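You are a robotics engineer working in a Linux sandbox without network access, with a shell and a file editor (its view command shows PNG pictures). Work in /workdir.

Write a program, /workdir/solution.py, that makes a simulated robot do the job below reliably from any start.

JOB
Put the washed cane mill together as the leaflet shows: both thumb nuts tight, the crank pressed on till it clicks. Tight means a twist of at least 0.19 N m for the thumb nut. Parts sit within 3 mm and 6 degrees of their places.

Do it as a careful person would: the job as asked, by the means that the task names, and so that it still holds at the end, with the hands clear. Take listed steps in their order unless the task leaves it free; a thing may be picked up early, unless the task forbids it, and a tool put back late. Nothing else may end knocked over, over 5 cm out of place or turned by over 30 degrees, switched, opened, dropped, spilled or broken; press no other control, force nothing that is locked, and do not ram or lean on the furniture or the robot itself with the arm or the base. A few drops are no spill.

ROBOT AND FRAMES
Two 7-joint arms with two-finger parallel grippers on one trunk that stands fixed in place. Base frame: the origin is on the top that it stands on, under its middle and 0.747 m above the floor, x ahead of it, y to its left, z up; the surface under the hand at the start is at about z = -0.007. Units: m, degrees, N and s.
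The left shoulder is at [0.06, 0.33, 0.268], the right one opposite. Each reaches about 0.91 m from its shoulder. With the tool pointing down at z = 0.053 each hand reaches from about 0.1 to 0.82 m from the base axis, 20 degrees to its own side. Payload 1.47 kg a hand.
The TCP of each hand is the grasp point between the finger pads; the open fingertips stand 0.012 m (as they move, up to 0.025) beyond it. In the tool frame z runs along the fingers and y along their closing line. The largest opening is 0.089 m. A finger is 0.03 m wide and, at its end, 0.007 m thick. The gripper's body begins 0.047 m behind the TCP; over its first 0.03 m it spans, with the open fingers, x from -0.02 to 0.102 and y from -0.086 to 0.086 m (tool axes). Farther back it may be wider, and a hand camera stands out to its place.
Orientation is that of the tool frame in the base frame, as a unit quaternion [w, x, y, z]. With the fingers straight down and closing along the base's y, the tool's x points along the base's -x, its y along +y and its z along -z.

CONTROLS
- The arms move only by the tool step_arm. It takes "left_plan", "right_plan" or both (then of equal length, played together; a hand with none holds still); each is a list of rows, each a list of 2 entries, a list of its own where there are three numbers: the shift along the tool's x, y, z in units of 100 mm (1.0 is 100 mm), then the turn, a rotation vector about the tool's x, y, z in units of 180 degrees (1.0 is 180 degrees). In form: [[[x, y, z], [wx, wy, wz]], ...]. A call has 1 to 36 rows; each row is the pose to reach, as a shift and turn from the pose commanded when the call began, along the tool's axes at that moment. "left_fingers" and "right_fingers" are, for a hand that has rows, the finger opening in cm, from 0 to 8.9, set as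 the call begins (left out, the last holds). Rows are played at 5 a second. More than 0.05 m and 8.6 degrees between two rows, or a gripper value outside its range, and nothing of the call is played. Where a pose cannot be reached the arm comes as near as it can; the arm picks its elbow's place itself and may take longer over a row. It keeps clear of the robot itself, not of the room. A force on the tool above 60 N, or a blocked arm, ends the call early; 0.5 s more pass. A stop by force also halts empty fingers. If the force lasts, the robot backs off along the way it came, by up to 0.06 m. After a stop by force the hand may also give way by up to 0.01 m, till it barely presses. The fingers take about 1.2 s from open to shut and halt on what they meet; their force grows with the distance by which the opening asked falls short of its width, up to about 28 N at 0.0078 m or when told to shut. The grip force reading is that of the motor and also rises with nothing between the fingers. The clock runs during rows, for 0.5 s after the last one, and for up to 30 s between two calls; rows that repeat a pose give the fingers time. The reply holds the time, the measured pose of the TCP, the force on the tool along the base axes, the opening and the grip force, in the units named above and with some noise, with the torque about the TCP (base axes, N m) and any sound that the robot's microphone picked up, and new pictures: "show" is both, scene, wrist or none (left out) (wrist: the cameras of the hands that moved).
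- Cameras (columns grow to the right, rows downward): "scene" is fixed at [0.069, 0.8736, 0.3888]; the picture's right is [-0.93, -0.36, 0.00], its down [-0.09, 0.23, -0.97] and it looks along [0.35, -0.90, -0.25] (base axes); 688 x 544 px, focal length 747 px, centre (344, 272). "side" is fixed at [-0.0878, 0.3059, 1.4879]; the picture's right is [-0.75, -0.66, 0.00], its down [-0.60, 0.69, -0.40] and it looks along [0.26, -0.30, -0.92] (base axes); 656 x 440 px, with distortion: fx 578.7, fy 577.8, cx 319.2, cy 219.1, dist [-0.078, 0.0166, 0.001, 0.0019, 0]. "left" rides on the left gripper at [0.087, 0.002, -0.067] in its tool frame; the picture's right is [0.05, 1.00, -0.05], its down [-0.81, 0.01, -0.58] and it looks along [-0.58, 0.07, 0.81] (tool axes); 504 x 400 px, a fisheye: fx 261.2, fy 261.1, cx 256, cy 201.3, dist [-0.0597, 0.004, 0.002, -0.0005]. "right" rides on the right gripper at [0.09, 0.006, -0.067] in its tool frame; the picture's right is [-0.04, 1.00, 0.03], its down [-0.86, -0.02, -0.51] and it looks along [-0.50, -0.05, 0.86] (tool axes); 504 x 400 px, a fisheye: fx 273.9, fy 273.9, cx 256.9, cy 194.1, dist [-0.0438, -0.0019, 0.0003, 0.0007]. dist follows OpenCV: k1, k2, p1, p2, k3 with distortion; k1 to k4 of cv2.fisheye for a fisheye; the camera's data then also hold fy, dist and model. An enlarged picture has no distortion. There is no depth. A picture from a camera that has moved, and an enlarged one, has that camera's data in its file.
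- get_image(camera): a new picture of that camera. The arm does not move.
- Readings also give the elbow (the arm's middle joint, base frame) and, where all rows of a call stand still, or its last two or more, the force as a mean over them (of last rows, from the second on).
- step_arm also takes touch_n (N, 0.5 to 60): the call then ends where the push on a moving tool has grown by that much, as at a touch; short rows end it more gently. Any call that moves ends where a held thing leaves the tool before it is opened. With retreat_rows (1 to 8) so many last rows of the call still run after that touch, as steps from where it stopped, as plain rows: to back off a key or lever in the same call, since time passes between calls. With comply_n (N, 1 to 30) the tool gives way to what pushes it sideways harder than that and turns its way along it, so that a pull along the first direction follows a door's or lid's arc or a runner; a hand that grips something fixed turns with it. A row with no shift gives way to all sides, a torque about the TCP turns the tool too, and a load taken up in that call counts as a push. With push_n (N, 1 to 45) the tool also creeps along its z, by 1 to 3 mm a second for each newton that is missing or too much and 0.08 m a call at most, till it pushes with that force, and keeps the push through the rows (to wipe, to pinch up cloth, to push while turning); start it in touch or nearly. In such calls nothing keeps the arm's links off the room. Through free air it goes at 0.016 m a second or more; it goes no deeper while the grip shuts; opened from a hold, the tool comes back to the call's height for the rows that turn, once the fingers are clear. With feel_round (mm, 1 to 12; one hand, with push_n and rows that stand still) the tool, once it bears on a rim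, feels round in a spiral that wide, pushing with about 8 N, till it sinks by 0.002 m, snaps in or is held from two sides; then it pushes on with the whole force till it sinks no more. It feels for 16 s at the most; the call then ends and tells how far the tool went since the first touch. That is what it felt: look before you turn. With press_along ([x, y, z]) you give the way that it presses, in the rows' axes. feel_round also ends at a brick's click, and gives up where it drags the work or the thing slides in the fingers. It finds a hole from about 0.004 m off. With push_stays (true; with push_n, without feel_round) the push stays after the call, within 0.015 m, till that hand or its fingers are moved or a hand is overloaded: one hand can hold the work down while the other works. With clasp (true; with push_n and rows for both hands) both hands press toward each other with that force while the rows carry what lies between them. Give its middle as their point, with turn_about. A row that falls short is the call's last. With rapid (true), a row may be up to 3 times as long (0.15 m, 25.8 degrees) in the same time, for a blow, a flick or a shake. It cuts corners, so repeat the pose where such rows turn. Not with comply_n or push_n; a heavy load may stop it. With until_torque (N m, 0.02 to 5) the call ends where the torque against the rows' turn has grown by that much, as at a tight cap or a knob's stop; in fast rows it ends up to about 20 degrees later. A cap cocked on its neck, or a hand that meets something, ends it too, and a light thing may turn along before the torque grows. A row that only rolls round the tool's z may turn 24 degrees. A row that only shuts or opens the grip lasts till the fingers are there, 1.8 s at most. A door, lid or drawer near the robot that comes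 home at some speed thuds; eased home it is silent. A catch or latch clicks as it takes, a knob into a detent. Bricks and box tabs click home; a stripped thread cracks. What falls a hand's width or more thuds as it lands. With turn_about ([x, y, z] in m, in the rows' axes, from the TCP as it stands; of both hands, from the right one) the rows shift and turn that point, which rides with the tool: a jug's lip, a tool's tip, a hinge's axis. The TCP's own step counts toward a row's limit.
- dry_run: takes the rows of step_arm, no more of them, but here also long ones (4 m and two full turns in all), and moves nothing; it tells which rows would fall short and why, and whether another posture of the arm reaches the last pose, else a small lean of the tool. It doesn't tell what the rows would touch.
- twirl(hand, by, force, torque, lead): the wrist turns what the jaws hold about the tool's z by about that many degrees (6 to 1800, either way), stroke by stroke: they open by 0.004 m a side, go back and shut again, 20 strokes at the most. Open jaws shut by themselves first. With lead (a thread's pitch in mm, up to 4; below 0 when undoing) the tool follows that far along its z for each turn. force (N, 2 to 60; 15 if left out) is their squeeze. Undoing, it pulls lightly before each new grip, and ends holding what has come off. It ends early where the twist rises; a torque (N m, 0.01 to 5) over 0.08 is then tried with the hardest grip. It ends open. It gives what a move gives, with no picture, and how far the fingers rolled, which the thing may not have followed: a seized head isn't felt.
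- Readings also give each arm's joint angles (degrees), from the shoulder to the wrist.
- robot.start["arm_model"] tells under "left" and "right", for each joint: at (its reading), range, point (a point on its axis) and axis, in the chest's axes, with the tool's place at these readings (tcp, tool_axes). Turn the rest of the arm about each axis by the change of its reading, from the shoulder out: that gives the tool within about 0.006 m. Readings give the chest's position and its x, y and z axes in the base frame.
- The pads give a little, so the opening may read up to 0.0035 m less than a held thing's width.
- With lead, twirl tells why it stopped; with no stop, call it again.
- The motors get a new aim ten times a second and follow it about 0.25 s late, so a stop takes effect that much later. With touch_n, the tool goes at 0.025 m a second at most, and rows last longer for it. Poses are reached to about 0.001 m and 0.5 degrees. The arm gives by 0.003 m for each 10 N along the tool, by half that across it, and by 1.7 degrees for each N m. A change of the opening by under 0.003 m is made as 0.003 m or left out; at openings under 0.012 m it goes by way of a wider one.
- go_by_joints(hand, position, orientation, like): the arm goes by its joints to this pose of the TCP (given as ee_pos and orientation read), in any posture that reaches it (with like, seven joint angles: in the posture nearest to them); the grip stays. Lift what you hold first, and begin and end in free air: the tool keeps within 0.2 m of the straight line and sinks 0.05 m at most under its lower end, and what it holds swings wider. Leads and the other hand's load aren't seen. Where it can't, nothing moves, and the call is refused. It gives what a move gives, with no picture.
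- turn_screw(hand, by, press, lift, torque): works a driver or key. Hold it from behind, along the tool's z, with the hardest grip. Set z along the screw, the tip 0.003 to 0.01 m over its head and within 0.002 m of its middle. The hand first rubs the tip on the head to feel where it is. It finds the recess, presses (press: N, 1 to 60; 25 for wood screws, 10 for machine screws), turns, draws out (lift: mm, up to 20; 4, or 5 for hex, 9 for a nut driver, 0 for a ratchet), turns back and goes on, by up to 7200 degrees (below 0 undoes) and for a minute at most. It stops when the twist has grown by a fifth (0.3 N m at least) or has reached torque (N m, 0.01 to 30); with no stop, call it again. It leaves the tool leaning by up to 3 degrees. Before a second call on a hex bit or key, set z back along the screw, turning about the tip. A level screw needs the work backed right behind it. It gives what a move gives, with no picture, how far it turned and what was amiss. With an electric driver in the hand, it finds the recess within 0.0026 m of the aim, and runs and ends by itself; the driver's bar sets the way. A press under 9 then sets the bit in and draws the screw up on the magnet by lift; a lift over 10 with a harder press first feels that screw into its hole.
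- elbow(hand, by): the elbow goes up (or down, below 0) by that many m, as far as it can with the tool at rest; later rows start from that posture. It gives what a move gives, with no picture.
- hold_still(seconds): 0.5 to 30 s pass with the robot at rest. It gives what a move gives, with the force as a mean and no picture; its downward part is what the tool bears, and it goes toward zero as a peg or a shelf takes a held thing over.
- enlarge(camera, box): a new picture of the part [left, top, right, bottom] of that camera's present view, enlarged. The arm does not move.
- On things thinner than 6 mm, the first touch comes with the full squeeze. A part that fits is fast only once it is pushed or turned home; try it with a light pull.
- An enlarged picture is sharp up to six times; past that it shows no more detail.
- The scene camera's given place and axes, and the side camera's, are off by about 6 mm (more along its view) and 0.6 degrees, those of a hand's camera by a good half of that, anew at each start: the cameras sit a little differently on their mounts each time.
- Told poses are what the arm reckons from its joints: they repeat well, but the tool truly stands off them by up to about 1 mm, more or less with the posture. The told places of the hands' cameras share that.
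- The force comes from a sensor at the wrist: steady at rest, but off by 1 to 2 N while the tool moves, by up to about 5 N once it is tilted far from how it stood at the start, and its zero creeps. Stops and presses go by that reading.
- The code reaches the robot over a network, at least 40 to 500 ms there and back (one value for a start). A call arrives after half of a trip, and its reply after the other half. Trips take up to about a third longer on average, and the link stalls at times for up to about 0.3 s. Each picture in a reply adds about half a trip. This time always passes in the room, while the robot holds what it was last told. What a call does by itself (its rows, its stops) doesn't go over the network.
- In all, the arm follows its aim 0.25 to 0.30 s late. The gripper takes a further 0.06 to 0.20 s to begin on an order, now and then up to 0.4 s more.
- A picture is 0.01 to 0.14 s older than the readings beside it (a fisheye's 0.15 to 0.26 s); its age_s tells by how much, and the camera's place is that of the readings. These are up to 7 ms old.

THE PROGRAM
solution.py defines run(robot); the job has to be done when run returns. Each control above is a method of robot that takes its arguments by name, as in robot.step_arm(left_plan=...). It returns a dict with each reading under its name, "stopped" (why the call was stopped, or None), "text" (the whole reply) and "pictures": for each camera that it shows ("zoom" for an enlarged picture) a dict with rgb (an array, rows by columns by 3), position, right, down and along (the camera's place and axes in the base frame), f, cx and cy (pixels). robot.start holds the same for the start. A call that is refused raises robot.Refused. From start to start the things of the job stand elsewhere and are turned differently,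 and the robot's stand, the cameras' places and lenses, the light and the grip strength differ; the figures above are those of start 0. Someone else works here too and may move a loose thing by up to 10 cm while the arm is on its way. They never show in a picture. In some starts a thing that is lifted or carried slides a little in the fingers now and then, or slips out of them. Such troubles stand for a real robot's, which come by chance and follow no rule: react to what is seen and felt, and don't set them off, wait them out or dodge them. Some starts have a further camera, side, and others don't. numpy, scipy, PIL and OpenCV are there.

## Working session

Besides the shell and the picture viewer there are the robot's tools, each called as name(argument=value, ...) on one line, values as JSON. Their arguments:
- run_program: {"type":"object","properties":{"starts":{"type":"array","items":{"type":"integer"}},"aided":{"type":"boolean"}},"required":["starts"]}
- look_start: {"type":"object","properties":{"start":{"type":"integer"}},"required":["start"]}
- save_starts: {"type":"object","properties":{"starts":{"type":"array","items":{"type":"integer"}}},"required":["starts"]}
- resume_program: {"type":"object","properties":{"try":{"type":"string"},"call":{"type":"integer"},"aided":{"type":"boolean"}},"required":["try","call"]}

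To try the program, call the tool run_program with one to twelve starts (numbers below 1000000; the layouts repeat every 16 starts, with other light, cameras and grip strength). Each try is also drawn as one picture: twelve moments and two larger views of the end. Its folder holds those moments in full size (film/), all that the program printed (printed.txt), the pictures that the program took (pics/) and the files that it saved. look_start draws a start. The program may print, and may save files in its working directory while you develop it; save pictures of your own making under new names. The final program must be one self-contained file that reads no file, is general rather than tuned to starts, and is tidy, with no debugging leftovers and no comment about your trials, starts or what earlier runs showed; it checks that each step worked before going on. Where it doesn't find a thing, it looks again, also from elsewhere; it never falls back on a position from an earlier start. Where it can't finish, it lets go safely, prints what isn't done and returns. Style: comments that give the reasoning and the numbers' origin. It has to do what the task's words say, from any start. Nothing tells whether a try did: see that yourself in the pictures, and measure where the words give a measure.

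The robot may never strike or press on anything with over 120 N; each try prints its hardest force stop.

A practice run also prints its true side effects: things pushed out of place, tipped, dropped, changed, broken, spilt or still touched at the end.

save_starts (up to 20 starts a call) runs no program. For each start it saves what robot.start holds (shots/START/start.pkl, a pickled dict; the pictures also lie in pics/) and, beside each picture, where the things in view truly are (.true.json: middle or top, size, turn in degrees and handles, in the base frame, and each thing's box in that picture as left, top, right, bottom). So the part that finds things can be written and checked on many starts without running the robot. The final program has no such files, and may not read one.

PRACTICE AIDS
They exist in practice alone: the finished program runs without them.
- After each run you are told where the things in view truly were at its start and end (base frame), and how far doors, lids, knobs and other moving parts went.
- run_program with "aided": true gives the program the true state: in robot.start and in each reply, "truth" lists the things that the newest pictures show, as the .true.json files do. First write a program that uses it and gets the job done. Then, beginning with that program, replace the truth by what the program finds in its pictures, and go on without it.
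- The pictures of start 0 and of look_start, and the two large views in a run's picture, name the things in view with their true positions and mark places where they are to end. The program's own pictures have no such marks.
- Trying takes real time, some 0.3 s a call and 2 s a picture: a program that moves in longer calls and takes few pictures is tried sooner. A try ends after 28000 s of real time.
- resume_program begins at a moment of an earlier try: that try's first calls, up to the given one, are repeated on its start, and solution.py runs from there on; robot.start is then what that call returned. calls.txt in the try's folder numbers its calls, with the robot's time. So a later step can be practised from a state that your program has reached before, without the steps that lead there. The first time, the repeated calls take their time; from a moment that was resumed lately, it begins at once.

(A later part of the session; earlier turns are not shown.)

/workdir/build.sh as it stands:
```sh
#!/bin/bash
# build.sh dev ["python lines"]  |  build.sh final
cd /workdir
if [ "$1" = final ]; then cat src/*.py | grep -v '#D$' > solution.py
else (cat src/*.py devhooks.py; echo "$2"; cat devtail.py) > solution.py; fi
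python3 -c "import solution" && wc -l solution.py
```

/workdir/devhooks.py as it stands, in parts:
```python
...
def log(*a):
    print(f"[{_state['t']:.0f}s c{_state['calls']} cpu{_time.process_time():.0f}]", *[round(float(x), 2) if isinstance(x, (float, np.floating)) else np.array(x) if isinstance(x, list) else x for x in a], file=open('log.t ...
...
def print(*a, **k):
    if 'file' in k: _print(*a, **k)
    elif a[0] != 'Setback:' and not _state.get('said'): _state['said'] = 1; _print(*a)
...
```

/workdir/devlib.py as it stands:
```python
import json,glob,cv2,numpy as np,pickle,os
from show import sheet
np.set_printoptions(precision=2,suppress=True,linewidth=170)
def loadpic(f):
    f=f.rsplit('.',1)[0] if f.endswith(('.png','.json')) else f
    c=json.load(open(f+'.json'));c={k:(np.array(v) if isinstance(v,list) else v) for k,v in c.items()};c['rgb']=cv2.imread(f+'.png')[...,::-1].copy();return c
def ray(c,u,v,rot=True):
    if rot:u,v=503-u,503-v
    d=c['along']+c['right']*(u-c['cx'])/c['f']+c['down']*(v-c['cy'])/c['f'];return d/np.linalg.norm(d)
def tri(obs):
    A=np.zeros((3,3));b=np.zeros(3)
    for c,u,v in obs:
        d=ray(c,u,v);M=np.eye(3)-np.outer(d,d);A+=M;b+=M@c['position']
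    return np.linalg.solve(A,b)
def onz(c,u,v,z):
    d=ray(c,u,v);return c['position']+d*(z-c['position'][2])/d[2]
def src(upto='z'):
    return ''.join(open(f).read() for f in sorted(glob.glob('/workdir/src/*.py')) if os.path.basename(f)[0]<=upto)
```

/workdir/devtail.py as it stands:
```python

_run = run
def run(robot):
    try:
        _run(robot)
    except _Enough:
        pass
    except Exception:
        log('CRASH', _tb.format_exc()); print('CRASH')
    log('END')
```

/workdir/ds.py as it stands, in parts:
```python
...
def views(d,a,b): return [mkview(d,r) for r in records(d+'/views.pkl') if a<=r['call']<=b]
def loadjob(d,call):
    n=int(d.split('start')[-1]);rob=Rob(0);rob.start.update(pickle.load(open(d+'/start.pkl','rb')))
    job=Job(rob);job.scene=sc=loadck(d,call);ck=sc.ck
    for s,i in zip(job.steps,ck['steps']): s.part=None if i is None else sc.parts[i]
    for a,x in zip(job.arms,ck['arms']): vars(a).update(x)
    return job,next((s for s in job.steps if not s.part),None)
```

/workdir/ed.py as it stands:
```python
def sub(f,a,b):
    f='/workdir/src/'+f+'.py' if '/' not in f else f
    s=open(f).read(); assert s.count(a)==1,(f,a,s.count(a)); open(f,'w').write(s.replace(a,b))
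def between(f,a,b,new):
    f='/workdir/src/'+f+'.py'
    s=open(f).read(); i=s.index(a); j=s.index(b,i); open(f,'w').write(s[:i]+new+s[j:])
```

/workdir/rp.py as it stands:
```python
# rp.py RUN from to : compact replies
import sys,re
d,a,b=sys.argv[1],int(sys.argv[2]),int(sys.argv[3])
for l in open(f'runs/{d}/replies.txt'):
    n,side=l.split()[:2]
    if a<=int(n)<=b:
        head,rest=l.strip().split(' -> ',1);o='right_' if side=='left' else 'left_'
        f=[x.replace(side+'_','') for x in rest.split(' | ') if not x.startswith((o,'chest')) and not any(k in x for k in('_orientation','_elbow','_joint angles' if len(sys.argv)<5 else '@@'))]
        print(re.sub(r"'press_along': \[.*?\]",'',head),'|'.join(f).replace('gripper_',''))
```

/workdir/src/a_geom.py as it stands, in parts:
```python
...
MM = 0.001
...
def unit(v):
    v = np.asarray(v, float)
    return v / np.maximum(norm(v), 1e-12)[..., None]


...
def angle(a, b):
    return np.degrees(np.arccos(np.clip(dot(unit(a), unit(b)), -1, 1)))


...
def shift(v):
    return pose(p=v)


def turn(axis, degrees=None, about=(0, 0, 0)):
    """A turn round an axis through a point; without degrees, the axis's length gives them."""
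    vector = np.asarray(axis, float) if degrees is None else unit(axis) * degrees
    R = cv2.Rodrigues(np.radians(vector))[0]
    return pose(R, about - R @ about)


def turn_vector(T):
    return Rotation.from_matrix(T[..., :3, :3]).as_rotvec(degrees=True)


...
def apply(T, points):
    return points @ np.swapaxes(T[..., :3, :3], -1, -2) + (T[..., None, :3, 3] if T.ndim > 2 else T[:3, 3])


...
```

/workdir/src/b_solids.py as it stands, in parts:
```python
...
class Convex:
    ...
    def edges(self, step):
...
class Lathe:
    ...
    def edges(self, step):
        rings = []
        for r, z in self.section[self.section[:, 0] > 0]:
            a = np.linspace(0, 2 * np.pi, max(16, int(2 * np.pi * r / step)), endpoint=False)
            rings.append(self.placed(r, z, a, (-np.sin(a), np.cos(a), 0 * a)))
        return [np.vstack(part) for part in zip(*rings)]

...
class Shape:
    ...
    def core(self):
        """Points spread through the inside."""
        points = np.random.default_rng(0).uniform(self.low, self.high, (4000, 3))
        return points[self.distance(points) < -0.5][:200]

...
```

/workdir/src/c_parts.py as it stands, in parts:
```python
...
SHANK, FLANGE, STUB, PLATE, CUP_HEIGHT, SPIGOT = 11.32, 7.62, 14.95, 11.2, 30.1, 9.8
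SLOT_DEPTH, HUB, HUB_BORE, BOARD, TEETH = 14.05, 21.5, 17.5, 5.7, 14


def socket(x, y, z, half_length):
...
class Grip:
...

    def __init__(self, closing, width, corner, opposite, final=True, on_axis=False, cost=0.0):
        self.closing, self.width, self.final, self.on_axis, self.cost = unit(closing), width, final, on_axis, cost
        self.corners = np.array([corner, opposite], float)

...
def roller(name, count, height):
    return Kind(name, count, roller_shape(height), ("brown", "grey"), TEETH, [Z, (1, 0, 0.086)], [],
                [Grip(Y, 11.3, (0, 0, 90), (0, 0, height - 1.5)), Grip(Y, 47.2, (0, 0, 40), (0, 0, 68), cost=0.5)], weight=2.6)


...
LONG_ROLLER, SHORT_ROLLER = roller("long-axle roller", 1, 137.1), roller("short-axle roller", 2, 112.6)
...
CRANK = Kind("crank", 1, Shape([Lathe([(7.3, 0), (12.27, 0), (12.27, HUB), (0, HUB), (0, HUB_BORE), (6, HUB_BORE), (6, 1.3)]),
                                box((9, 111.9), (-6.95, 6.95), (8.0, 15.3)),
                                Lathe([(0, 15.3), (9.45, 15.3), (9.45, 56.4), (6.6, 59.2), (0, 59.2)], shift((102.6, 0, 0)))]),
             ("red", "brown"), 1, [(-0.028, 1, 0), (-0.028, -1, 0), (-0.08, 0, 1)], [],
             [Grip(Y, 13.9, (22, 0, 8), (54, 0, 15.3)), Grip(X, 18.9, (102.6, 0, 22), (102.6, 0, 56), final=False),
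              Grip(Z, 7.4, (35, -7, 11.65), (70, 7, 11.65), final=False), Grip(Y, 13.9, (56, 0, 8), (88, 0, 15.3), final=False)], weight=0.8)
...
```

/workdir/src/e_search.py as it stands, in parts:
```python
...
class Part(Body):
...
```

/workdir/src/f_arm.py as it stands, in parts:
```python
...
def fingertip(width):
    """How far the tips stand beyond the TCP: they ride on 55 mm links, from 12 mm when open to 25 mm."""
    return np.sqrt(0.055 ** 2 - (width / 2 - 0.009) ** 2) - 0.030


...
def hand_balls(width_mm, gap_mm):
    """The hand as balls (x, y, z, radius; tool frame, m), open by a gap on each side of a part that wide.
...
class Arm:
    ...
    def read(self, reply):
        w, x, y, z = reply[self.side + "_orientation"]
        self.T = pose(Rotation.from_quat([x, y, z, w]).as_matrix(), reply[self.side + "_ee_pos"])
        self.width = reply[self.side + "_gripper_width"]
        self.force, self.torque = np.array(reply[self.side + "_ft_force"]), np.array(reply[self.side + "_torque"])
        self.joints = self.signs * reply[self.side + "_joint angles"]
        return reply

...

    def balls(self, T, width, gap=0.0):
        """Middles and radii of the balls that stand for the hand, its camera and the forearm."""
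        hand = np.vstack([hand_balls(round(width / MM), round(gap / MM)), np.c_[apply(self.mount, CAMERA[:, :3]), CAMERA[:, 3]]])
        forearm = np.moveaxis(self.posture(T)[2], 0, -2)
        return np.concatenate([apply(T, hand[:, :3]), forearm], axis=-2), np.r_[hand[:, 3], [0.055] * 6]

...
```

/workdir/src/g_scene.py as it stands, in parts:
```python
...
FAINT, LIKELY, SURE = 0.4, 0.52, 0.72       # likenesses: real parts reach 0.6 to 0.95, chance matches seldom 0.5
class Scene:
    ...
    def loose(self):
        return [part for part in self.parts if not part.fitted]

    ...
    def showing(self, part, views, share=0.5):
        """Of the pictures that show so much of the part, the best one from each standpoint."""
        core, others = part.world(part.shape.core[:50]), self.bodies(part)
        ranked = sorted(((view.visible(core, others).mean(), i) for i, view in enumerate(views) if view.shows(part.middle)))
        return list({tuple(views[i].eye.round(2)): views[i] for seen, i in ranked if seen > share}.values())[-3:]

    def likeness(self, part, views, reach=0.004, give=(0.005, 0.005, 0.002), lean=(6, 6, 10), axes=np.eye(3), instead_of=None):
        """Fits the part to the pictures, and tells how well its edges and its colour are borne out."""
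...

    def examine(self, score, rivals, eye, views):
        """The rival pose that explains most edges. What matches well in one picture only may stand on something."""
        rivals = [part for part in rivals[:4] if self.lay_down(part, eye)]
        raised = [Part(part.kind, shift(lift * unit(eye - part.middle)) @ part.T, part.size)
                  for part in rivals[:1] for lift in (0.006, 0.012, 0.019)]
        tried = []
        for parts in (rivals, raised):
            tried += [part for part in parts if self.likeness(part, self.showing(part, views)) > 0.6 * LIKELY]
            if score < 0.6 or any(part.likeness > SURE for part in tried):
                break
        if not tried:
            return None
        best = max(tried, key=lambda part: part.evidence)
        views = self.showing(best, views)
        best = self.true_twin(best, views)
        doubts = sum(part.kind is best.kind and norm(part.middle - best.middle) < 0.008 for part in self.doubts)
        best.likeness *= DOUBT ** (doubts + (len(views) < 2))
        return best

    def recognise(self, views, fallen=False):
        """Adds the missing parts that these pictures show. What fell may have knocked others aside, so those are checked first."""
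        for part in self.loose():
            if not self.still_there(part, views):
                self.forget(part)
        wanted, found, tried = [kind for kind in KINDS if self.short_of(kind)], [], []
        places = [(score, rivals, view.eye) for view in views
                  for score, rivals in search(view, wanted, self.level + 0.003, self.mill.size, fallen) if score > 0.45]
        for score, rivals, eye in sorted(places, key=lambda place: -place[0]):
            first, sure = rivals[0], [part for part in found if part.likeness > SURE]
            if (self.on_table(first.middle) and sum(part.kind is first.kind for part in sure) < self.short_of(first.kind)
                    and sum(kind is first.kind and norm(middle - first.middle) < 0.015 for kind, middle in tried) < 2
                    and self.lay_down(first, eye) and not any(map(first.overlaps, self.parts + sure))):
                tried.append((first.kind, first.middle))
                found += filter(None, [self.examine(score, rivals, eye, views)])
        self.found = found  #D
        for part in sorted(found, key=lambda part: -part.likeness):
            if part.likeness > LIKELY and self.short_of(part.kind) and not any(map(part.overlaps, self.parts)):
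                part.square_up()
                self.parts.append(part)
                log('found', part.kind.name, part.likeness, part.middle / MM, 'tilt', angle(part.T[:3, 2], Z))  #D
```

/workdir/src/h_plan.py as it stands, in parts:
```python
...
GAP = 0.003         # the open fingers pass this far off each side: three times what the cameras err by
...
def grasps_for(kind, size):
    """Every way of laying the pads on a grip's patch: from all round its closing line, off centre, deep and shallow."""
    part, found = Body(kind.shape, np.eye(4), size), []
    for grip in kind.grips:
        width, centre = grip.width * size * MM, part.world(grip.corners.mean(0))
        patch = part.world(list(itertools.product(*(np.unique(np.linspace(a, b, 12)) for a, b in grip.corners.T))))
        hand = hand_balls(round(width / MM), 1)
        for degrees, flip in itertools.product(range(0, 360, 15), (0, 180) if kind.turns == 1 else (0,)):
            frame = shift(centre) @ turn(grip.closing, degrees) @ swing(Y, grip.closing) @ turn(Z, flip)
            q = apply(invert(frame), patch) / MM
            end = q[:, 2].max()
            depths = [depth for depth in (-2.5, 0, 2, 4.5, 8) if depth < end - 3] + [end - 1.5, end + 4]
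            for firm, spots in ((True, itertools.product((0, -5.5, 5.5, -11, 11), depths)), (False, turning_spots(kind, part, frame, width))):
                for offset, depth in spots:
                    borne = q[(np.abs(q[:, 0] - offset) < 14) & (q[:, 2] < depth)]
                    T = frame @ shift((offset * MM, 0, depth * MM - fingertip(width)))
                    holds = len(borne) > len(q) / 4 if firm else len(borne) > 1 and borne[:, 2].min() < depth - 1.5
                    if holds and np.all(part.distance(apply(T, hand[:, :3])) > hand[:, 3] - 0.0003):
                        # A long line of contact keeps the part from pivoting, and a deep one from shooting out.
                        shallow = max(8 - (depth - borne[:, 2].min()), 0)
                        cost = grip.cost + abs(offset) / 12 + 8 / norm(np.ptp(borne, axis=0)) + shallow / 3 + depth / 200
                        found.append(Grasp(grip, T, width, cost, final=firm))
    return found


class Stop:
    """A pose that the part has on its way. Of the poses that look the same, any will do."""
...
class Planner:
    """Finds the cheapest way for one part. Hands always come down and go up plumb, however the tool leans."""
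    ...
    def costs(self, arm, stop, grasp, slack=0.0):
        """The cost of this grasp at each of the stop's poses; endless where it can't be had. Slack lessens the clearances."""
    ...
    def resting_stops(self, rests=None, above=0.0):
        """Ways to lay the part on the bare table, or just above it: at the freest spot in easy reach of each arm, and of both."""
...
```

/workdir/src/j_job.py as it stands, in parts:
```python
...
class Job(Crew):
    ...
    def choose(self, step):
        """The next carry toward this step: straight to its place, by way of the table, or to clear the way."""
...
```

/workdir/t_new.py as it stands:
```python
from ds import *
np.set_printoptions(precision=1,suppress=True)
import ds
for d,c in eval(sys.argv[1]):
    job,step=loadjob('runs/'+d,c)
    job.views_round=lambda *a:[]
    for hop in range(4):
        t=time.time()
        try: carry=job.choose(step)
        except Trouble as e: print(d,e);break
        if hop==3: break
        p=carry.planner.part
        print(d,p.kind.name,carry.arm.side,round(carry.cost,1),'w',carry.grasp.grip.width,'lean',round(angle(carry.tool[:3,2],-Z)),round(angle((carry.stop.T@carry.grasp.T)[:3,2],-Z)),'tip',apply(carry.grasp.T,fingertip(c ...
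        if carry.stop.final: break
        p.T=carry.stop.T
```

View /workdir/v/a.png

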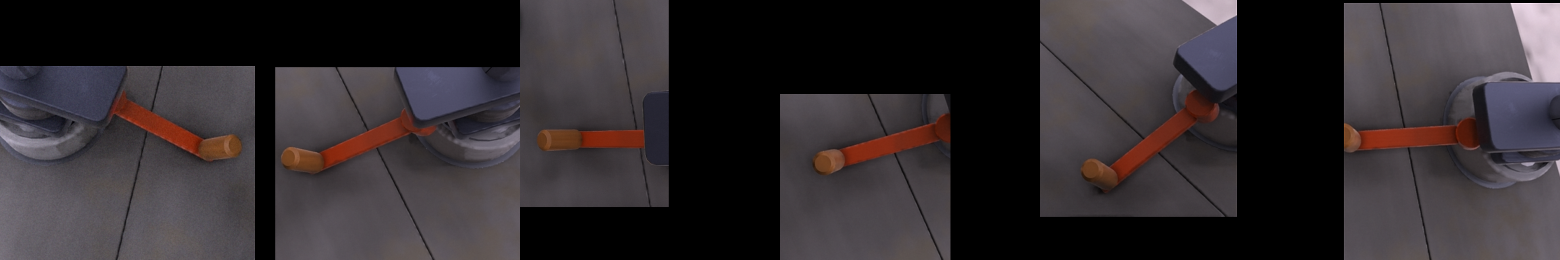

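```bash
cd /workdir; export OPENBLAS_NUM_THREADS=1; python3 - <<'E'
from ds import *
np.set_printoptions(precision=1,suppress=True)
job,step=loadjob('runs/035_start27',287)
part=next(p for p in job.scene.loose() if p.kind is SHORT_ROLLER)
pl=Planner(job,part)
G=grasps_for(part.kind,part.size)
print(len(G),sum(g.grip.width>40 for g in G), part.shape.core.mean(0))
start=Stop(part.T,24);ups=[s for s in pl.resting_stops() if s.T[2,2]>0.99]
seen=set()
for g in sorted(G,key=lambda g:g.cost):
    k=(round(angle(g.T[:3,2],-Z)),np.sign(g.T[2,0]))
    if g.grip.width>40 and k not in seen and k[0]<95:
        seen.add(k)
        print(k,round(g.cost,1),apply(g.T,fingertip(g.width)*Z)/MM,[round(pl.costs(a,start,g).min(),1) for a in job.arms],[round(min(pl.costs(a,s,g).min() for s in ups),1) for a in job.arms])
E
```

```text
481 309 [ 0.4  0.8 53.7]
(60, np.float64(-1.0)) 0.8 [ 9.8  0.  50.8] [np.float64(inf), np.float64(inf)] [np.float64(inf), np.float64(inf)]
(60, np.float64(1.0)) 0.8 [-9.8  0.  50.8] [np.float64(inf), np.float64(inf)] [np.float64(inf), np.float64(inf)]
(75, np.float64(1.0)) 0.9 [-7.5  0.  54.4] [np.float64(0.1), np.float64(inf)] [np.float64(inf), np.float64(inf)]
(75, np.float64(-1.0)) 0.9 [ 7.5  0.  54.4] [np.float64(2.8), np.float64(inf)] [np.float64(inf), np.float64(inf)]
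(45, np.float64(-1.0)) 1.3 [ 6.3  0.  42.4] [np.float64(4.1), np.float64(inf)] [np.float64(inf), np.float64(inf)]
(45, np.float64(1.0)) 1.3 [-6.3  0.  42.4] [np.float64(0.8), np.float64(inf)] [np.float64(inf), np.float64(inf)]
(30, np.float64(-1.0)) 1.9 [-1.2  0.  36.5] [np.float64(inf), np.float64(inf)] [np.float64(inf), np.float64(inf)]
(30, np.float64(1.0)) 1.9 [ 1.2  0.  36.5] [np.float64(inf), np.float64(inf)] [np.float64(inf), np.float64(inf)]
(90, np.float64(1.0)) 2.2 [-4.   0.  56.4] [np.float64(0.1), np.float64(0.1)] [np.float64(inf), np.float64(inf)]
(90, np.float64(-1.0)) 2.2 [ 4.   0.  56.4] [np.float64(0.5), np.float64(0.3)] [np.float64(inf), np.float64(inf)]
```

```bash
cd /workdir; export OPENBLAS_NUM_THREADS=1; grep -n "GAP" src/*.py | cut -c1-170
```

```text
src/h_plan.py:6:GAP = 0.003         # the open fingers pass this far off each side: three times what the cameras err by
src/h_plan.py:21:        self.hand = hand_balls(round(width / MM), round(GAP / MM))
src/h_plan.py:27:    hand, hull = hand_balls(round(width / MM), round(GAP / MM)), apply(invert(frame), part.world(part.shape.hull))
src/h_plan.py:116:        middles, radii = arm.balls(ends, grasp.width, GAP)
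src/h_plan.py:159:        scene, part, hand = self.scene, self.part, hand_balls(0, round(GAP / MM))
src/j_job.py:80:        arm.settle(grasp.width + 2 * GAP)
src/j_job.py:109:            arm.settle(max(arm.width, grasp.width) + 2 * GAP)
src/j_job.py:173:        arm.settle(arm.grasp.width + 2 * GAP)
src/j_job.py:299:            arm.settle(arm.grasp.width + 2 * GAP)
src/j_job.py:317:            if arm.width < arm.grasp.width + GAP:
src/j_job.py:354:            arm.settle(arm.grasp.width + 4 * GAP)
src/j_job.py:358:                arm.settle(arm.grasp.width + 4 * GAP)
```

```bash
cd /workdir; export OPENBLAS_NUM_THREADS=1; python3 - <<'E'
from ed import *
sub('h_plan','GAP = 0.003         # the open fingers pass this far off each side: three times what the cameras err by\n','')
sub('c_parts','SLOT_DEPTH, HUB, HUB_BORE, BOARD, TEETH = 14.05, 21.5, 17.5, 5.7, 14\n','SLOT_DEPTH, HUB, HUB_BORE, BOARD, TEETH = 14.05, 21.5, 17.5, 5.7, 14\nGAP = 3     # the open fingers pass this far off each side: three times what the cameras err by\n')
sub('c_parts','on_axis=False, cost=0.0):','on_axis=False, cost=0.0, gap=GAP):')
sub('c_parts','self.corners = np.array([corner, opposite], float)','self.corners, self.gap = np.array([corner, opposite], float), gap')
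sub('c_parts','(0, 0, 68), cost=0.5)]','(0, 0, 68), gap=9)]')
sub('h_plan','self.hand = hand_balls(round(width / MM), round(GAP / MM))','self.hand, self.opening = hand_balls(round(width / MM), grip.gap), width + 2 * grip.gap * MM')
sub('h_plan','hand, hull = hand_balls(round(width / MM), round(GAP / MM))','hand, hull = hand_balls(round(width / MM), GAP)')
sub('h_plan','arm.balls(ends, grasp.width, GAP)','arm.balls(ends, grasp.width, grasp.grip.gap)')
sub('h_plan','hand_balls(0, round(GAP / MM))','hand_balls(0, GAP)')
sub('f_arm','def balls(self, T, width, gap=0.0):','def balls(self, T, width, gap_mm=0):')
sub('f_arm','hand_balls(round(width / MM), round(gap / MM))','hand_balls(round(width / MM), gap_mm)')
s=open('src/j_job.py').read().replace('grasp.width + 2 * GAP','grasp.opening').replace('max(arm.width, grasp.width) + 2 * GAP','grasp.opening + max(arm.width - grasp.width, 0)').replace('width + GAP:','width + GAP * MM:').replace('4 * GAP)','4 * GAP * MM)');open('src/j_job.py','w').write(s)
# tilted hypotheses
sub('g_scene','''    def examine(self, score, rivals, eye, views):
        """The rival pose that explains most edges. What matches well in one picture only may stand on something."""''','''    def examine(self, score, rivals, eye, views, fallen):
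        """The rival pose that explains most edges. What matches well in one picture only may stand or lean on something."""''')
sub('g_scene','''        tried = []
        for parts in (rivals, raised):''','''        leaning = [Part(part.kind, turn(20 * way * axis, about=part.middle) @ part.T, part.size)
                   for part in (rivals[:1] + raised) * fallen for axis in (X, Y) for way in (-1, 1)]
        tried = []
        for parts in (rivals, raised, leaning):''')
sub('g_scene','self.examine(score, rivals, eye, views)','self.examine(score, rivals, eye, views, fallen)')
E
grep -n "cost" src/c_parts.py; python3 t_new.py "[('035_start14',333),('035_start27',287),('035_start18',325),('033_start9',310)]"; python3 - <<'E'
from ds import *
import ds
ds.log=print
np.set_printoptions(precision=2,suppress=True)
d='runs/035_start30'
job,step=loadjob(d,1410); sc=job.scene
t=time.time();sc.recognise(views(d,1164,1191),True);print(time.time()-t)
E
```

```text
51:    def __init__(self, closing, width, corner, opposite, final=True, on_axis=False, cost=0.0, gap=GAP):
52:        self.closing, self.width, self.final, self.on_axis, self.cost = unit(closing), width, final, on_axis, cost
035_start14 short-axle roller left 11.7 w 47.2 lean 40 45 tip [ 2.2  0.  45.4] x [-0.7  0.  -0.7] [440. 500.  -0.] 5
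035_start14 short-axle roller left 4.5 w 11.3 lean 0 0 tip [ 0.   0.  93.9] x [-1.  0. -0.] final 0
035_start27 short-axle roller left 11.5 w 47.2 lean 24 60 tip [-9.8  0.  50.8] x [-0.5  0.   0.9] [540.  -20.   -0.9] 2
035_start27 short-axle roller right 4.5 w 11.3 lean 0 0 tip [ 0.   0.  95.6] x [-1.  0. -0.] final 0
035_start18 short-axle roller left 11.6 w 47.2 lean 25 60 tip [-9.6  0.  49. ] x [-0.5  0.   0.9] [460.   60.   -3.2] 3
035_start18 short-axle roller left 4.5 w 11.3 lean 0 0 tip [ 0.   0.  92.3] x [-1.  0. -0.] final 0
033_start9 short-axle roller left 12.7 w 47.2 lean 47 45 tip [-2.5  0.  48.8] x [-0.7  0.  -0.7] [520.  180.   -0.8] 3
033_start9 short-axle roller left 4.5 w 11.3 lean 0 0 tip [ 0.   0.  91.7] x [-1.  0. -0.] final 0
16.941823482513428
```

```bash
cd /workdir; export OPENBLAS_NUM_THREADS=1; python3 - <<'E'
from ds import *
np.set_printoptions(precision=2,suppress=True)
d='runs/035_start30'
job,step=loadjob(d,1410); sc=job.scene
vs=views(d,1164,1191);res=[]
for x,y,z,t in itertools.product((52,60),(4,10),(15,25,35),(15,25)):
    p=Part(CRANK,shift(np.array([x,y,z])*MM)@turn(Y,t),sc.mill.size)
    sc.likeness(p,sc.showing(p,vs),reach=0.008);res.append(p)
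for p in sorted(res,key=lambda p:-p.likeness)[:3]: print(p.likeness,p.T[:3,3]/MM,turn_vector(p.T),sc.level)
E
```

```text
0.6112302672577159 [53.55  8.3  40.48] [-0.26 26.33 -0.52] -6.469298011282124e-05
0.6087299977594043 [53.22  8.19 43.4 ] [-0.14 26.61 -0.43] -6.469298011282124e-05
0.6069490876412659 [53.55  8.29 40.61] [-0.25 26.37 -0.52] -6.469298011282124e-05
```

```bash
cd /workdir; export OPENBLAS_NUM_THREADS=1; python3 - <<'E'
from ed import *
sub('g_scene','''        for parts in (rivals, raised, leaning):
            tried += [part for part in parts if self.likeness(part, self.showing(part, views)) > 0.6 * LIKELY]''','''        for parts, freedom in ((rivals, ()), (raised, ()), (leaning, (0.012, (0.015,) * 3, (15,) * 3))):
            tried += [part for part in parts if self.likeness(part, self.showing(part, views), *freedom) > 0.6 * LIKELY]''')
sub('c_parts','on_axis=False, cost=0.0, gap=GAP','on_axis=False, gap=GAP')
sub('c_parts','self.on_axis, self.cost = unit(closing), width, final, on_axis, cost','self.on_axis = unit(closing), width, final, on_axis')
sub('h_plan','cost = grip.cost + abs(offset)','cost = abs(offset)')
E
python3 - <<'E'
from ds import *
import ds
ds.log=print
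np.set_printoptions(precision=2,suppress=True)
d='runs/035_start30'
job,step=loadjob(d,1410); sc=job.scene
t=time.time();sc.recognise(views(d,1164,1191),True);print(time.time()-t)
job.views_round=lambda *a:[]
c=job.choose(step);print(c.cost,c.arm.side,c.grasp.width,c.stop.final)
E
./build.sh dev
```

```text
found crank 0.6367324312308772 [112.49   7.68  49.57] tilt 26.436908559325868
20.66658592224121
5.8554275209629285 left 0.014284921225043885 True
2169 solution.py
```

run_program(starts=[30,27,43,101,9,103], aided=true)

```text
start 30: the program ran to its end; ended at 1875 s after 905 calls; force stops 0; side effects: none; picture: runs/036_start30/film.png
truly, at the start (base frame, m): short-axle roller middle [0.562, -0.005, 0.058], turned -143.0 degrees; long-axle roller middle [0.429, 0.414, 0.07], turned -45.0 degrees; short-axle roller middle [0.462, 0.205, 0.058], turned -88.0 degrees; flanged bush middle [0.141, 0.149, 0.009], turned -129.0 degrees; flanged bush middle [0.275, -0.053, 0.009], turned -139.0 degrees; flanged bush middle [0.213, 0.054, 0.009], turned -6.0 degrees; flanged bush middle [0.169, 0.312, 0.011], turned -61.0 degrees; flanged bush middle [0.42, -0.281, 0.015], turned -178.0 degrees; flanged bush middle [0.196, 0.174, 0.009], turned -8.0 degrees; mill top plate middle [0.316, -0.353, 0.021], turned -84.0 degrees; feed plate middle [0.476, -0.395, 0.042], turned -83.0 degrees; juice chute middle [0.414, -0.348, 0.015], turned -46.0 degrees; tasting cup middle [0.131, -0.189, 0.015], turned -70.0 degrees; juice strainer middle [0.417, -0.566, 0.009], turned -11.0 degrees; thumb nut middle [0.23, 0.244, 0.013], turned 76.0 degrees; thumb nut middle [0.453, -0.128, 0.008], turned 42.0 degrees
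truly, at the end (base frame, m): short-axle roller middle [0.34, 0.004, 0.099], turned -125.0 degrees; long-axle roller middle [0.347, -0.052, 0.111], turned -105.0 degrees; short-axle roller middle [0.354, -0.106, 0.099], turned -126.0 degrees; flanged bush middle [0.347, -0.052, 0.144], turned -158.0 degrees; flanged bush middle [0.34, 0.005, 0.144], turned -67.0 degrees; flanged bush middle [0.34, 0.004, 0.046], turned -14.0 degrees; flanged bush middle [0.354, -0.106, 0.144], turned -128.0 degrees; flanged bush middle [0.347, -0.051, 0.046], turned -140.0 degrees; flanged bush middle [0.354, -0.106, 0.046], turned -152.0 degrees; mill top plate middle [0.347, -0.051, 0.14], turned 97.0 degrees; feed plate middle [0.298, -0.03, 0.071], turned 97.0 degrees; juice chute middle [0.286, -0.117, 0.044], turned -83.0 degrees; tasting cup middle [0.25, -0.122, 0.019], turned 89.0 degrees; juice strainer middle [0.25, -0.122, 0.034], turned 86.0 degrees; thumb nut middle [0.36, -0.159, 0.154], turned -149.0 degrees; thumb nut middle [0.333, 0.057, 0.154], turned 170.0 degrees

start 27: the program ran to its end; ended at 2121 s after 899 calls; force stops 0; side effects: none; picture: runs/036_start27/film.png
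truly, at the start (base frame, m): short-axle roller middle [0.529, -0.226, 0.058], turned 112.0 degrees; long-axle roller middle [0.366, 0.244, 0.071], turned -142.0 degrees; short-axle roller middle [0.49, 0.146, 0.028], turned -94.0 degrees; flanged bush middle [0.099, 0.076, 0.01], turned -19.0 degrees; flanged bush middle [0.119, -0.238, 0.01], turned 124.0 degrees; flanged bush middle [0.447, -0.088, 0.01], turned -24.0 degrees; flanged bush middle [0.461, 0.031, 0.01], turned -155.0 degrees; flanged bush middle [0.1, 0.003, 0.01], turned 113.0 degrees; flanged bush middle [0.224, -0.042, 0.015], turned -26.0 degrees; mill top plate middle [0.227, -0.506, 0.021], turned -95.0 degrees; feed plate middle [0.357, -0.592, 0.042], turned -94.0 degrees; juice chute middle [0.396, -0.762, 0.009], turned 22.0 degrees; tasting cup middle [0.063, -0.516, 0.015], turned 145.0 degrees; juice strainer middle [0.289, -0.573, 0.015], turned -9.0 degrees; thumb nut middle [0.366, -0.189, 0.009], turned 162.0 degrees; thumb nut middle [0.438, -0.331, 0.008], turned 165.0 degrees
truly, at the end (base frame, m): short-axle roller middle [0.315, -0.161, 0.1], turned 142.0 degrees; long-axle roller middle [0.311, -0.218, 0.112], turned 172.0 degrees; short-axle roller middle [0.307, -0.274, 0.1], turned 116.0 degrees; flanged bush middle [0.311, -0.218, 0.146], turned -66.0 degrees; flanged bush middle [0.307, -0.274, 0.146], turned 108.0 degrees; flanged bush middle [0.315, -0.161, 0.047], turned 29.0 degrees; flanged bush middle [0.311, -0.218, 0.047], turned -162.0 degrees; flanged bush middle [0.315, -0.161, 0.146], turned 118.0 degrees; flanged bush middle [0.307, -0.274, 0.047], turned -36.0 degrees; mill top plate middle [0.311, -0.217, 0.142], turned 86.0 degrees; feed plate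 middle [0.268, -0.186, 0.072], turned 86.0 degrees; juice chute middle [0.238, -0.272, 0.045], turned -94.0 degrees; tasting cup middle [0.201, -0.269, 0.019], turned -55.0 degrees; juice strainer middle [0.201, -0.269, 0.035], turned 121.0 degrees; thumb nut middle [0.304, -0.328, 0.156], turned -67.0 degrees; thumb nut middle [0.319, -0.107, 0.156], turned 70.0 degrees

start 43: the program ran to its end; ended at 952 s after 532 calls; force stops 0; side effects: none; picture: runs/036_start43/film.png
truly, at the start (base frame, m): short-axle roller middle [0.529, -0.226, 0.058], turned 112.0 degrees; long-axle roller middle [0.366, 0.244, 0.071], turned -142.0 degrees; short-axle roller middle [0.52, 0.129, 0.028], turned -89.0 degrees; flanged bush middle [0.099, 0.076, 0.01], turned -19.0 degrees; flanged bush middle [0.119, -0.238, 0.01], turned 124.0 degrees; flanged bush middle [0.447, -0.088, 0.01], turned -24.0 degrees; flanged bush middle [0.461, 0.031, 0.01], turned -155.0 degrees; flanged bush middle [0.1, 0.003, 0.01], turned 113.0 degrees; flanged bush middle [0.224, -0.042, 0.015], turned -26.0 degrees; mill top plate middle [0.227, -0.506, 0.021], turned -95.0 degrees; feed plate middle [0.357, -0.592, 0.042], turned -94.0 degrees; juice chute middle [0.397, -0.763, 0.009], turned 22.0 degrees; tasting cup middle [0.063, -0.516, 0.015], turned 145.0 degrees; juice strainer middle [0.289, -0.573, 0.015], turned -9.0 degrees; thumb nut middle [0.365, -0.189, 0.009], turned 158.0 degrees; thumb nut middle [0.438, -0.331, 0.008], turned 165.0 degrees
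truly, at the end (base frame, m): short-axle roller middle [0.316, -0.16, 0.1], turned 142.0 degrees; long-axle roller middle [0.312, -0.218, 0.112], turned 172.0 degrees; short-axle roller middle [0.308, -0.273, 0.1], turned 142.0 degrees; flanged bush middle [0.099, 0.076, 0.01], turned -19.0 degrees; flanged bush middle [0.119, -0.238, 0.01], turned 124.0 degrees; flanged bush middle [0.316, -0.161, 0.047], turned 22.0 degrees; flanged bush middle [0.312, -0.218, 0.047], turned -158.0 degrees; flanged bush middle [0.1, 0.003, 0.01], turned 113.0 degrees; flanged bush middle [0.308, -0.273, 0.047], turned -27.0 degrees; mill top plate middle [0.227, -0.506, 0.021], turned -95.0 degrees; feed plate middle [0.359, -0.568, 0.03], turned 81.0 degrees; juice chute middle [0.397, -0.763, 0.009], turned 22.0 degrees; tasting cup middle [0.063, -0.516, 0.015], turned 145.0 degrees; juice strainer middle [0.289, -0.573, 0.015], turned -9.0 degrees; thumb nut middle [0.365, -0.189, 0.009], turned 158.0 degrees; thumb nut middle [0.438, -0.331, 0.008], turned 165.0 degrees
Not done: feed plate in the wide slot

start 101: the program ran to its end; ended at 974 s after 748 calls; force stops 0; side effects: none; picture: runs/036_start101/film.png
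truly, at the start (base frame, m): short-axle roller middle [0.487, -0.039, 0.049], turned 24.0 degrees; long-axle roller middle [0.111, 0.202, 0.062], turned 25.0 degrees; short-axle roller middle [0.461, 0.068, 0.049], turned 90.0 degrees; flanged bush middle [0.578, 0.008, 0.0], turned 73.0 degrees; flanged bush middle [0.35, 0.18, 0.006], turned -63.0 degrees; flanged bush middle [0.509, 0.291, 0.004], turned 73.0 degrees; flanged bush middle [0.535, 0.365, 0.0], turned -76.0 degrees; flanged bush middle [0.448, 0.368, 0.0], turned -162.0 degrees; flanged bush middle [0.185, 0.008, 0.0], turned 96.0 degrees; mill top plate middle [0.242, -0.338, 0.012], turned -96.0 degrees; feed plate middle [0.361, -0.427, 0.033], turned -100.0 degrees; juice chute middle [0.363, -0.611, 0.0], turned 154.0 degrees; tasting cup middle [0.108, -0.114, 0.006], turned 51.0 degrees; juice strainer middle [0.2, -0.536, 0.0], turned -62.0 degrees; thumb nut middle [0.046, -0.184, -0.002], turned 147.0 degrees; thumb nut middle [0.322, -0.379, 0.004], turned 153.0 degrees
truly, at the end (base frame, m): short-axle roller middle [0.487, -0.039, 0.049], turned 24.0 degrees; long-axle roller middle [0.339, -0.06, 0.103], turned 46.0 degrees; short-axle roller middle [0.348, -0.005, 0.091], turned 76.0 degrees; flanged bush middle [0.348, -0.004, 0.038], turned 111.0 degrees; flanged bush middle [0.329, -0.115, 0.038], turned -132.0 degrees; flanged bush middle [0.509, 0.291, 0.004], turned 73.0 degrees; flanged bush middle [0.339, -0.06, 0.038], turned -70.0 degrees; flanged bush middle [0.448, 0.368, 0.0], turned -162.0 degrees; flanged bush middle [0.185, 0.008, 0.0], turned 96.0 degrees; mill top plate middle [0.242, -0.338, 0.012], turned -96.0 degrees; feed plate middle [0.361, -0.427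, 0.033], turned -100.0 degrees; juice chute middle [0.363, -0.611, 0.0], turned 154.0 degrees; tasting cup middle [0.108, -0.114, 0.006], turned 51.0 degrees; juice strainer middle [0.2, -0.536, 0.0], turned -62.0 degrees; thumb nut middle [0.046, -0.184, -0.002], turned 147.0 degrees; thumb nut middle [0.322, -0.379, 0.004], turned 153.0 degrees
Stopped: no short-axle roller is to be seen

start 9: the program ran to its end; ended at 1607 s after 858 calls; force stops 1, the hardest at 88 N; side effects: none; picture: runs/036_start9/film.png
truly, at the start (base frame, m): short-axle roller middle [0.274, 0.461, 0.032], turned 82.0 degrees; long-axle roller middle [0.514, 0.17, 0.068], turned 180.0 degrees; short-axle roller middle [0.296, 0.278, 0.056], turned -93.0 degrees; flanged bush middle [0.203, 0.192, 0.009], turned 8.0 degrees; flanged bush middle [0.115, 0.448, 0.009], turned -73.0 degrees; flanged bush middle [0.218, 0.129, 0.009], turned -96.0 degrees; flanged bush middle [0.231, 0.538, 0.009], turned 170.0 degrees; flanged bush middle [0.366, 0.614, 0.009], turned 173.0 degrees; flanged bush middle [0.194, 0.259, 0.009], turned -7.0 degrees; mill top plate middle [0.251, -0.187, 0.02], turned -93.0 degrees; feed plate middle [0.39, -0.238, 0.04], turned -77.0 degrees; juice chute middle [0.453, -0.25, 0.011], turned -45.0 degrees; tasting cup middle [0.342, -0.426, 0.015], turned 84.0 degrees; juice strainer middle [0.34, -0.138, 0.014], turned 45.0 degrees; thumb nut middle [0.466, -0.392, 0.007], turned -70.0 degrees; thumb nut middle [0.423, 0.001, 0.007], turned -143.0 degrees
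truly, at the end (base frame, m): short-axle roller middle [0.319, 0.05, 0.098], turned 102.0 degrees; long-axle roller middle [0.325, 0.106, 0.109], turned 143.0 degrees; short-axle roller middle [0.333, 0.171, 0.096], turned -107.0 degrees; flanged bush middle [0.203, 0.192, 0.009], turned 8.0 degrees; flanged bush middle [0.115, 0.448, 0.009], turned -73.0 degrees; flanged bush middle [0.333, 0.17, 0.045], turned -113.0 degrees; flanged bush middle [0.329, 0.061, 0.048], turned 73.0 degrees; flanged bush middle [0.331, 0.116, 0.047], turned 107.0 degrees; flanged bush middle [0.194, 0.259, 0.009], turned -7.0 degrees; mill top plate middle [0.501, 0.14, 0.005], turned -45.0 degrees; feed plate middle [0.288, 0.144, 0.069], turned 89.0 degrees; juice chute middle [0.263, 0.062, 0.043], turned -91.0 degrees; tasting cup middle [0.227, 0.062, 0.019], turned -112.0 degrees; juice strainer middle [0.227, 0.062, 0.033], turned 165.0 degrees; thumb nut middle [0.466, -0.392, 0.007], turned -70.0 degrees; thumb nut middle [0.423, 0.001, 0.007], turned -143.0 degrees
Not done: top plate on the posts

start 103: the program ran to its end; ended at 1986 s after 1007 calls; force stops 0; side effects: none; picture: runs/036_start103/film.png
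truly, at the start (base frame, m): short-axle roller middle [0.427, 0.397, 0.054], turned 168.0 degrees; long-axle roller middle [0.196, 0.067, 0.065], turned 28.0 degrees; short-axle roller middle [0.081, 0.448, 0.054], turned 19.0 degrees; flanged bush middle [0.107, 0.202, 0.008], turned -47.0 degrees; flanged bush middle [0.483, 0.215, 0.008], turned -133.0 degrees; flanged bush middle [0.353, 0.094, 0.008], turned -144.0 degrees; flanged bush middle [0.5, 0.119, 0.008], turned 164.0 degrees; flanged bush middle [0.208, 0.14, 0.008], turned 4.0 degrees; flanged bush middle [0.289, 0.235, 0.013], turned 102.0 degrees; mill top plate middle [0.192, -0.287, 0.019], turned -99.0 degrees; feed plate middle [0.311, -0.358, 0.038], turned -97.0 degrees; juice chute middle [0.269, -0.31, 0.013], turned 69.0 degrees; tasting cup middle [0.315, -0.23, 0.019], turned 160.0 degrees; juice strainer middle [0.379, -0.38, 0.01], turned -150.0 degrees; thumb nut middle [0.174, -0.126, 0.006], turned 65.0 degrees; thumb nut middle [0.117, 0.021, 0.006], turned -19.0 degrees
truly, at the end (base frame, m): short-axle roller middle [0.288, 0.054, 0.093], turned 106.0 degrees; long-axle roller middle [0.282, 0.002, 0.104], turned 49.0 degrees; short-axle roller middle [0.276, -0.051, 0.093], turned -24.0 degrees; flanged bush middle [0.275, -0.051, 0.136], turned 18.0 degrees; flanged bush middle [0.282, 0.002, 0.043], turned -142.0 degrees; flanged bush middle [0.288, 0.054, 0.136], turned -165.0 degrees; flanged bush middle [0.288, 0.054, 0.043], turned 141.0 degrees; flanged bush middle [0.283, 0.002, 0.136], turned 27.0 degrees; flanged bush middle [0.276, -0.051, 0.043], turned 140.0 degrees; mill top plate middle [0.282, 0.002, 0.132], turned -96.0 degrees; feed plate middle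 [0.243, 0.032, 0.066], turned 84.0 degrees; juice chute middle [0.211, -0.046, 0.041], turned -96.0 degrees; tasting cup middle [0.177, -0.042, 0.017], turned 83.0 degrees; juice strainer middle [0.177, -0.041, 0.031], turned -37.0 degrees; thumb nut middle [0.271, -0.102, 0.145], turned -11.0 degrees; thumb nut middle [0.294, 0.105, 0.145], turned 103.0 degrees
```

```bash
cd /workdir; cat > lg.sh <<'E'
#!/bin/bash
# lg.sh RUN_startS : carries and troubles, compact
grep -n "== carry\|TROUBLE\|CRASH" /workdir/runs/$1/log.txt | sed -E 's/ cpu[0-9]+//; s/short-axle roller/SR/g; s/long-axle roller/LR/g; s/== carry [^|]*\|/>/; s/([0-9])\.[0-9]+/\1/g; s/ +/ /g' | cut -c1-150
E
chmod +x lg.sh; ./lg.sh 036_start43 | tail -18 | head -9; echo; ./lg.sh 036_start101 | tail -4; echo;  ./lg.sh 036_start9 | sed -n 4,28p
```

```text
189:[683s c397] TROUBLE the feed plate looks different from near by
191:[698s c406] > feed plate [ 359 -567 29] right cost 13 w 4 lean 44 45 [ 0 0. -0. ]
193:[711s c410] TROUBLE the feed plate looks different from near by
195:[728s c419] TROUBLE the feed plate looks different from near by
197:[743s c428] > feed plate [ 359 -568 29] right cost 15 w 4 lean 30 60 [ 0 -0 -0. ]
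199:[756s c433] TROUBLE the feed plate looks different from near by
201:[774s c442] TROUBLE the feed plate looks different from near by
203:[790s c451] > feed plate [ 359 -567 29] right cost 15 w 4 lean 30 60 [ 0 -0 -0. ]
205:[802s c458] TROUBLE the feed plate looks different from near by

113:[348s c241] > LR [109 202 62] left cost 5 w 11 lean 15 14 final
133:[396s c266] > SR [485 -39 47] right cost 4 w 11 lean 0 0 final
137:[416s c275] TROUBLE the SR looks different from near by
139:[419s c276] > SR [460 67 47] left cost 4 w 11 lean 0 0 final

96:[360s c216] > LR [514 170 66] left cost 4 w 11 lean 0 0 final
116:[408s c241] > SR [294 278 54] left cost 4 w 11 lean 0 0 final
138:[474s c279] > SR [273 461 31] left cost 12 w 47 lean 46 45 [ 0 0 -0. ]
144:[499s c289] TROUBLE the SR isn't between the fingers
149:[539s c312] > SR [273 462 31] left cost 12 w 47 lean 29 60 [ 0 0 -0. ]
162:[594s c334] > SR [519 179 55] left cost 4 w 11 lean 0 0 final
182:[644s c360] > feed plate [ 389 -238 40] right cost 5 w 47 lean 0 0 final
204:[710s c396] > cup [ 341 -426 15] right cost 4 w 49 lean 0 0 final
224:[761s c423] > strainer [ 340 -138 14] right cost 5 w 52 lean 0 0 final
244:[811s c450] > chute [ 452 -250 11] right cost 5 w 26 lean 9 0 final
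267:[876s c481] > top plate [ 250 -187 19 ] left cost 4 w 39 lean 0 0 final
268:[886s c484] TROUBLE stopped (left hand): the force on the tool passed its limit at 88 N (the readings are from after the stop); the commanded pose
270:[888s c485] > top plate [ 250 -187 19 ] left cost 4 w 39 lean 0 0 final
280:[918s c502] TROUBLE stopped in row 4 (left hand): the force on the tool changed by as much as was asked; the commanded pose now lies on the row's 
287:[944s c515] > top plate [500 139 4] left cost 4 w 39 lean 0 0 final
297:[972s c531] TROUBLE stopped in row 4 (left hand): the force on the tool changed by as much as was asked; the commanded pose now lies on the row's 
304:[999s c543] > top plate [500 140 5] left cost 4 w 39 lean 0 0 final
314:[1027s c559] TROUBLE stopped in row 4 (left hand): the force on the tool changed by as much as was asked; the commanded pose now lies on the row's
321:[1053s c572] > top plate [500 140 4] left cost 4 w 39 lean 0 0 final
331:[1082s c588] TROUBLE stopped in row 4 (left hand): the force on the tool changed by as much as was asked; the commanded pose now lies on the row's
338:[1108s c601] > top plate [500 139 5] left cost 4 w 39 lean 0 0 final
348:[1136s c617] TROUBLE stopped in row 4 (left hand): the force on the tool changed by as much as was asked; the commanded pose now lies on the row's
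355:[1164s c630] > top plate [500 139 5] left cost 4 w 39 lean 0 0 final
365:[1192s c646] TROUBLE stopped in row 4 (left hand): the force on the tool changed by as much as was asked; the commanded pose now lies on the row's
372:[1217s c658] > top plate [500 140 5] left cost 4 w 39 lean 0 0 final
```

```bash
cd /workdir; python3 rp.py 036_start9 479 486 x | sed 's/|[a-z]* joints allow[^|]*//;s/|head pan[^|]*//;s/|torque[^|]*//' | cut -c1-290; sed -n 264,270p runs/036_start9/log.txt | cut -c1-120; grep -n "passed its limit" runs/0[23]*/replies.txt | grep go_by | cut -c1-90; sed -n 480,486p runs/036_start9/calls.txt | cut -c1-300
```

```text
479 right step_arm {} t: 872.1|ee_pos: [0.2575, 0.0612, 0.1074]|ft_force: [0.5, -0.2, 0.0]|width: 0.0326|force: 0.0|joint angles: [59.9, 4.2, 3.7, 133.8, -1.8, 41.7, -114.2]
481 right step_arm {} t: 875.6|ee_pos: [0.2578, 0.0611, 0.2315]|ft_force: [0.1, -0.4, 0.2]|width: 0.0326|force: 0.1|joint angles: [58.9, -6.3, 4.6, 123.4, -0.5, 62.5, -115.5]
482 left step_arm {'left_fingers': 4.579065661942324} t: 877.4|ee_pos: [-0.049, 0.7356, 0.3782]|ft_force: [0.1, -0.2, -0.6]|mean force: [0.23, -0.26, -0.61]|width: 0.0455|force: 0.1|joint angles: [-103.5, -10.6, -1.4, 103.7, -0.1, 86.9, 0.0]
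483 right go_by_joints {} t: 881.8|ee_pos: [-0.049, -0.7352, 0.3781]|ft_force: [0.1, -0.3, 0.3]|width: 0.0326|force: 0.1|joint angles: [-104.1, -10.6, -0.7, 103.6, -0.3, 87.0, 0.2]
484 left go_by_joints {} t: 886.2|ee_pos: [0.2323, 0.162, 0.1886]|ft_force: [1.1, 4.7, 2.2]|width: 0.0455|force: 0.1|joint angles: [79.2, 6.7, -29.9, 124.2, -3.9, 104.0, 24.5]|stops so far: 1, the hardest at 88 N|stopped (left hand): the force on the tool passed its limit at 88 N (the read
485 left step_arm {} t: 888.0|ee_pos: [0.233, 0.1613, 0.2318]|ft_force: [-0.2, 0.1, -0.1]|width: 0.0455|force: 0.0|joint angles: [79.0, 3.2, -28.8, 120.3, -5.3, 111.3, 24.2]|stops so far: 1, the hardest at 88 N
486 left hold_still {'seconds': 0.5} t: 889.3|ee_pos: [0.233, 0.1614, 0.2317]|ft_force: [-0.3, 0.1, -0.1]|mean force: [-0.28, 0.06, -0.18]|width: 0.0455|force: 0.1|joint angles: [79.0, 3.3, -28.8, 120.3, -5.3, 111.3, 24.2]|stops so far: 1, the hardest at 88 N
[872s c479 cpu75] home [-0.3 -0.5  0.3] [-0.01 -0.1   0.28]
[872s c480 cpu75] sits chute 0.89 196 [-0.55 -0.13 -0.21] 0.51
[876s c481 cpu75] home [ 0.07 -0.47 -0.03] [-0.01 -0.07  0.21]
[876s c481 cpu75] == carry top plate on the posts | top plate [ 250.83 -187.62   19.5 ] left cost 4.62 w 39.7 lean 0.0 0
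[886s c484 cpu75] TROUBLE stopped (left hand): the force on the tool passed its limit at 88 N (the readings are from aft
[888s c485 cpu75] home [ 0.7  -0.7   0.24] [ 0.05  0.59 -1.26]
[888s c485 cpu75] == carry top plate on the posts | top plate [ 250.83 -187.62   19.5 ] left cost 4.62 w 39.7 lean 0.0 0
runs/036_start9/replies.txt:302:484 left go_by_joints {} -> t: 886.2 | left_ee_pos: [0.232
480 872.3 s enlarge
481 875.6 s step_arm
482 877.4 s step_arm
483 881.8 s go_by_joints
484 886.2 s go_by_joints
485 888.0 s step_arm
486 889.3 s hold_still
```

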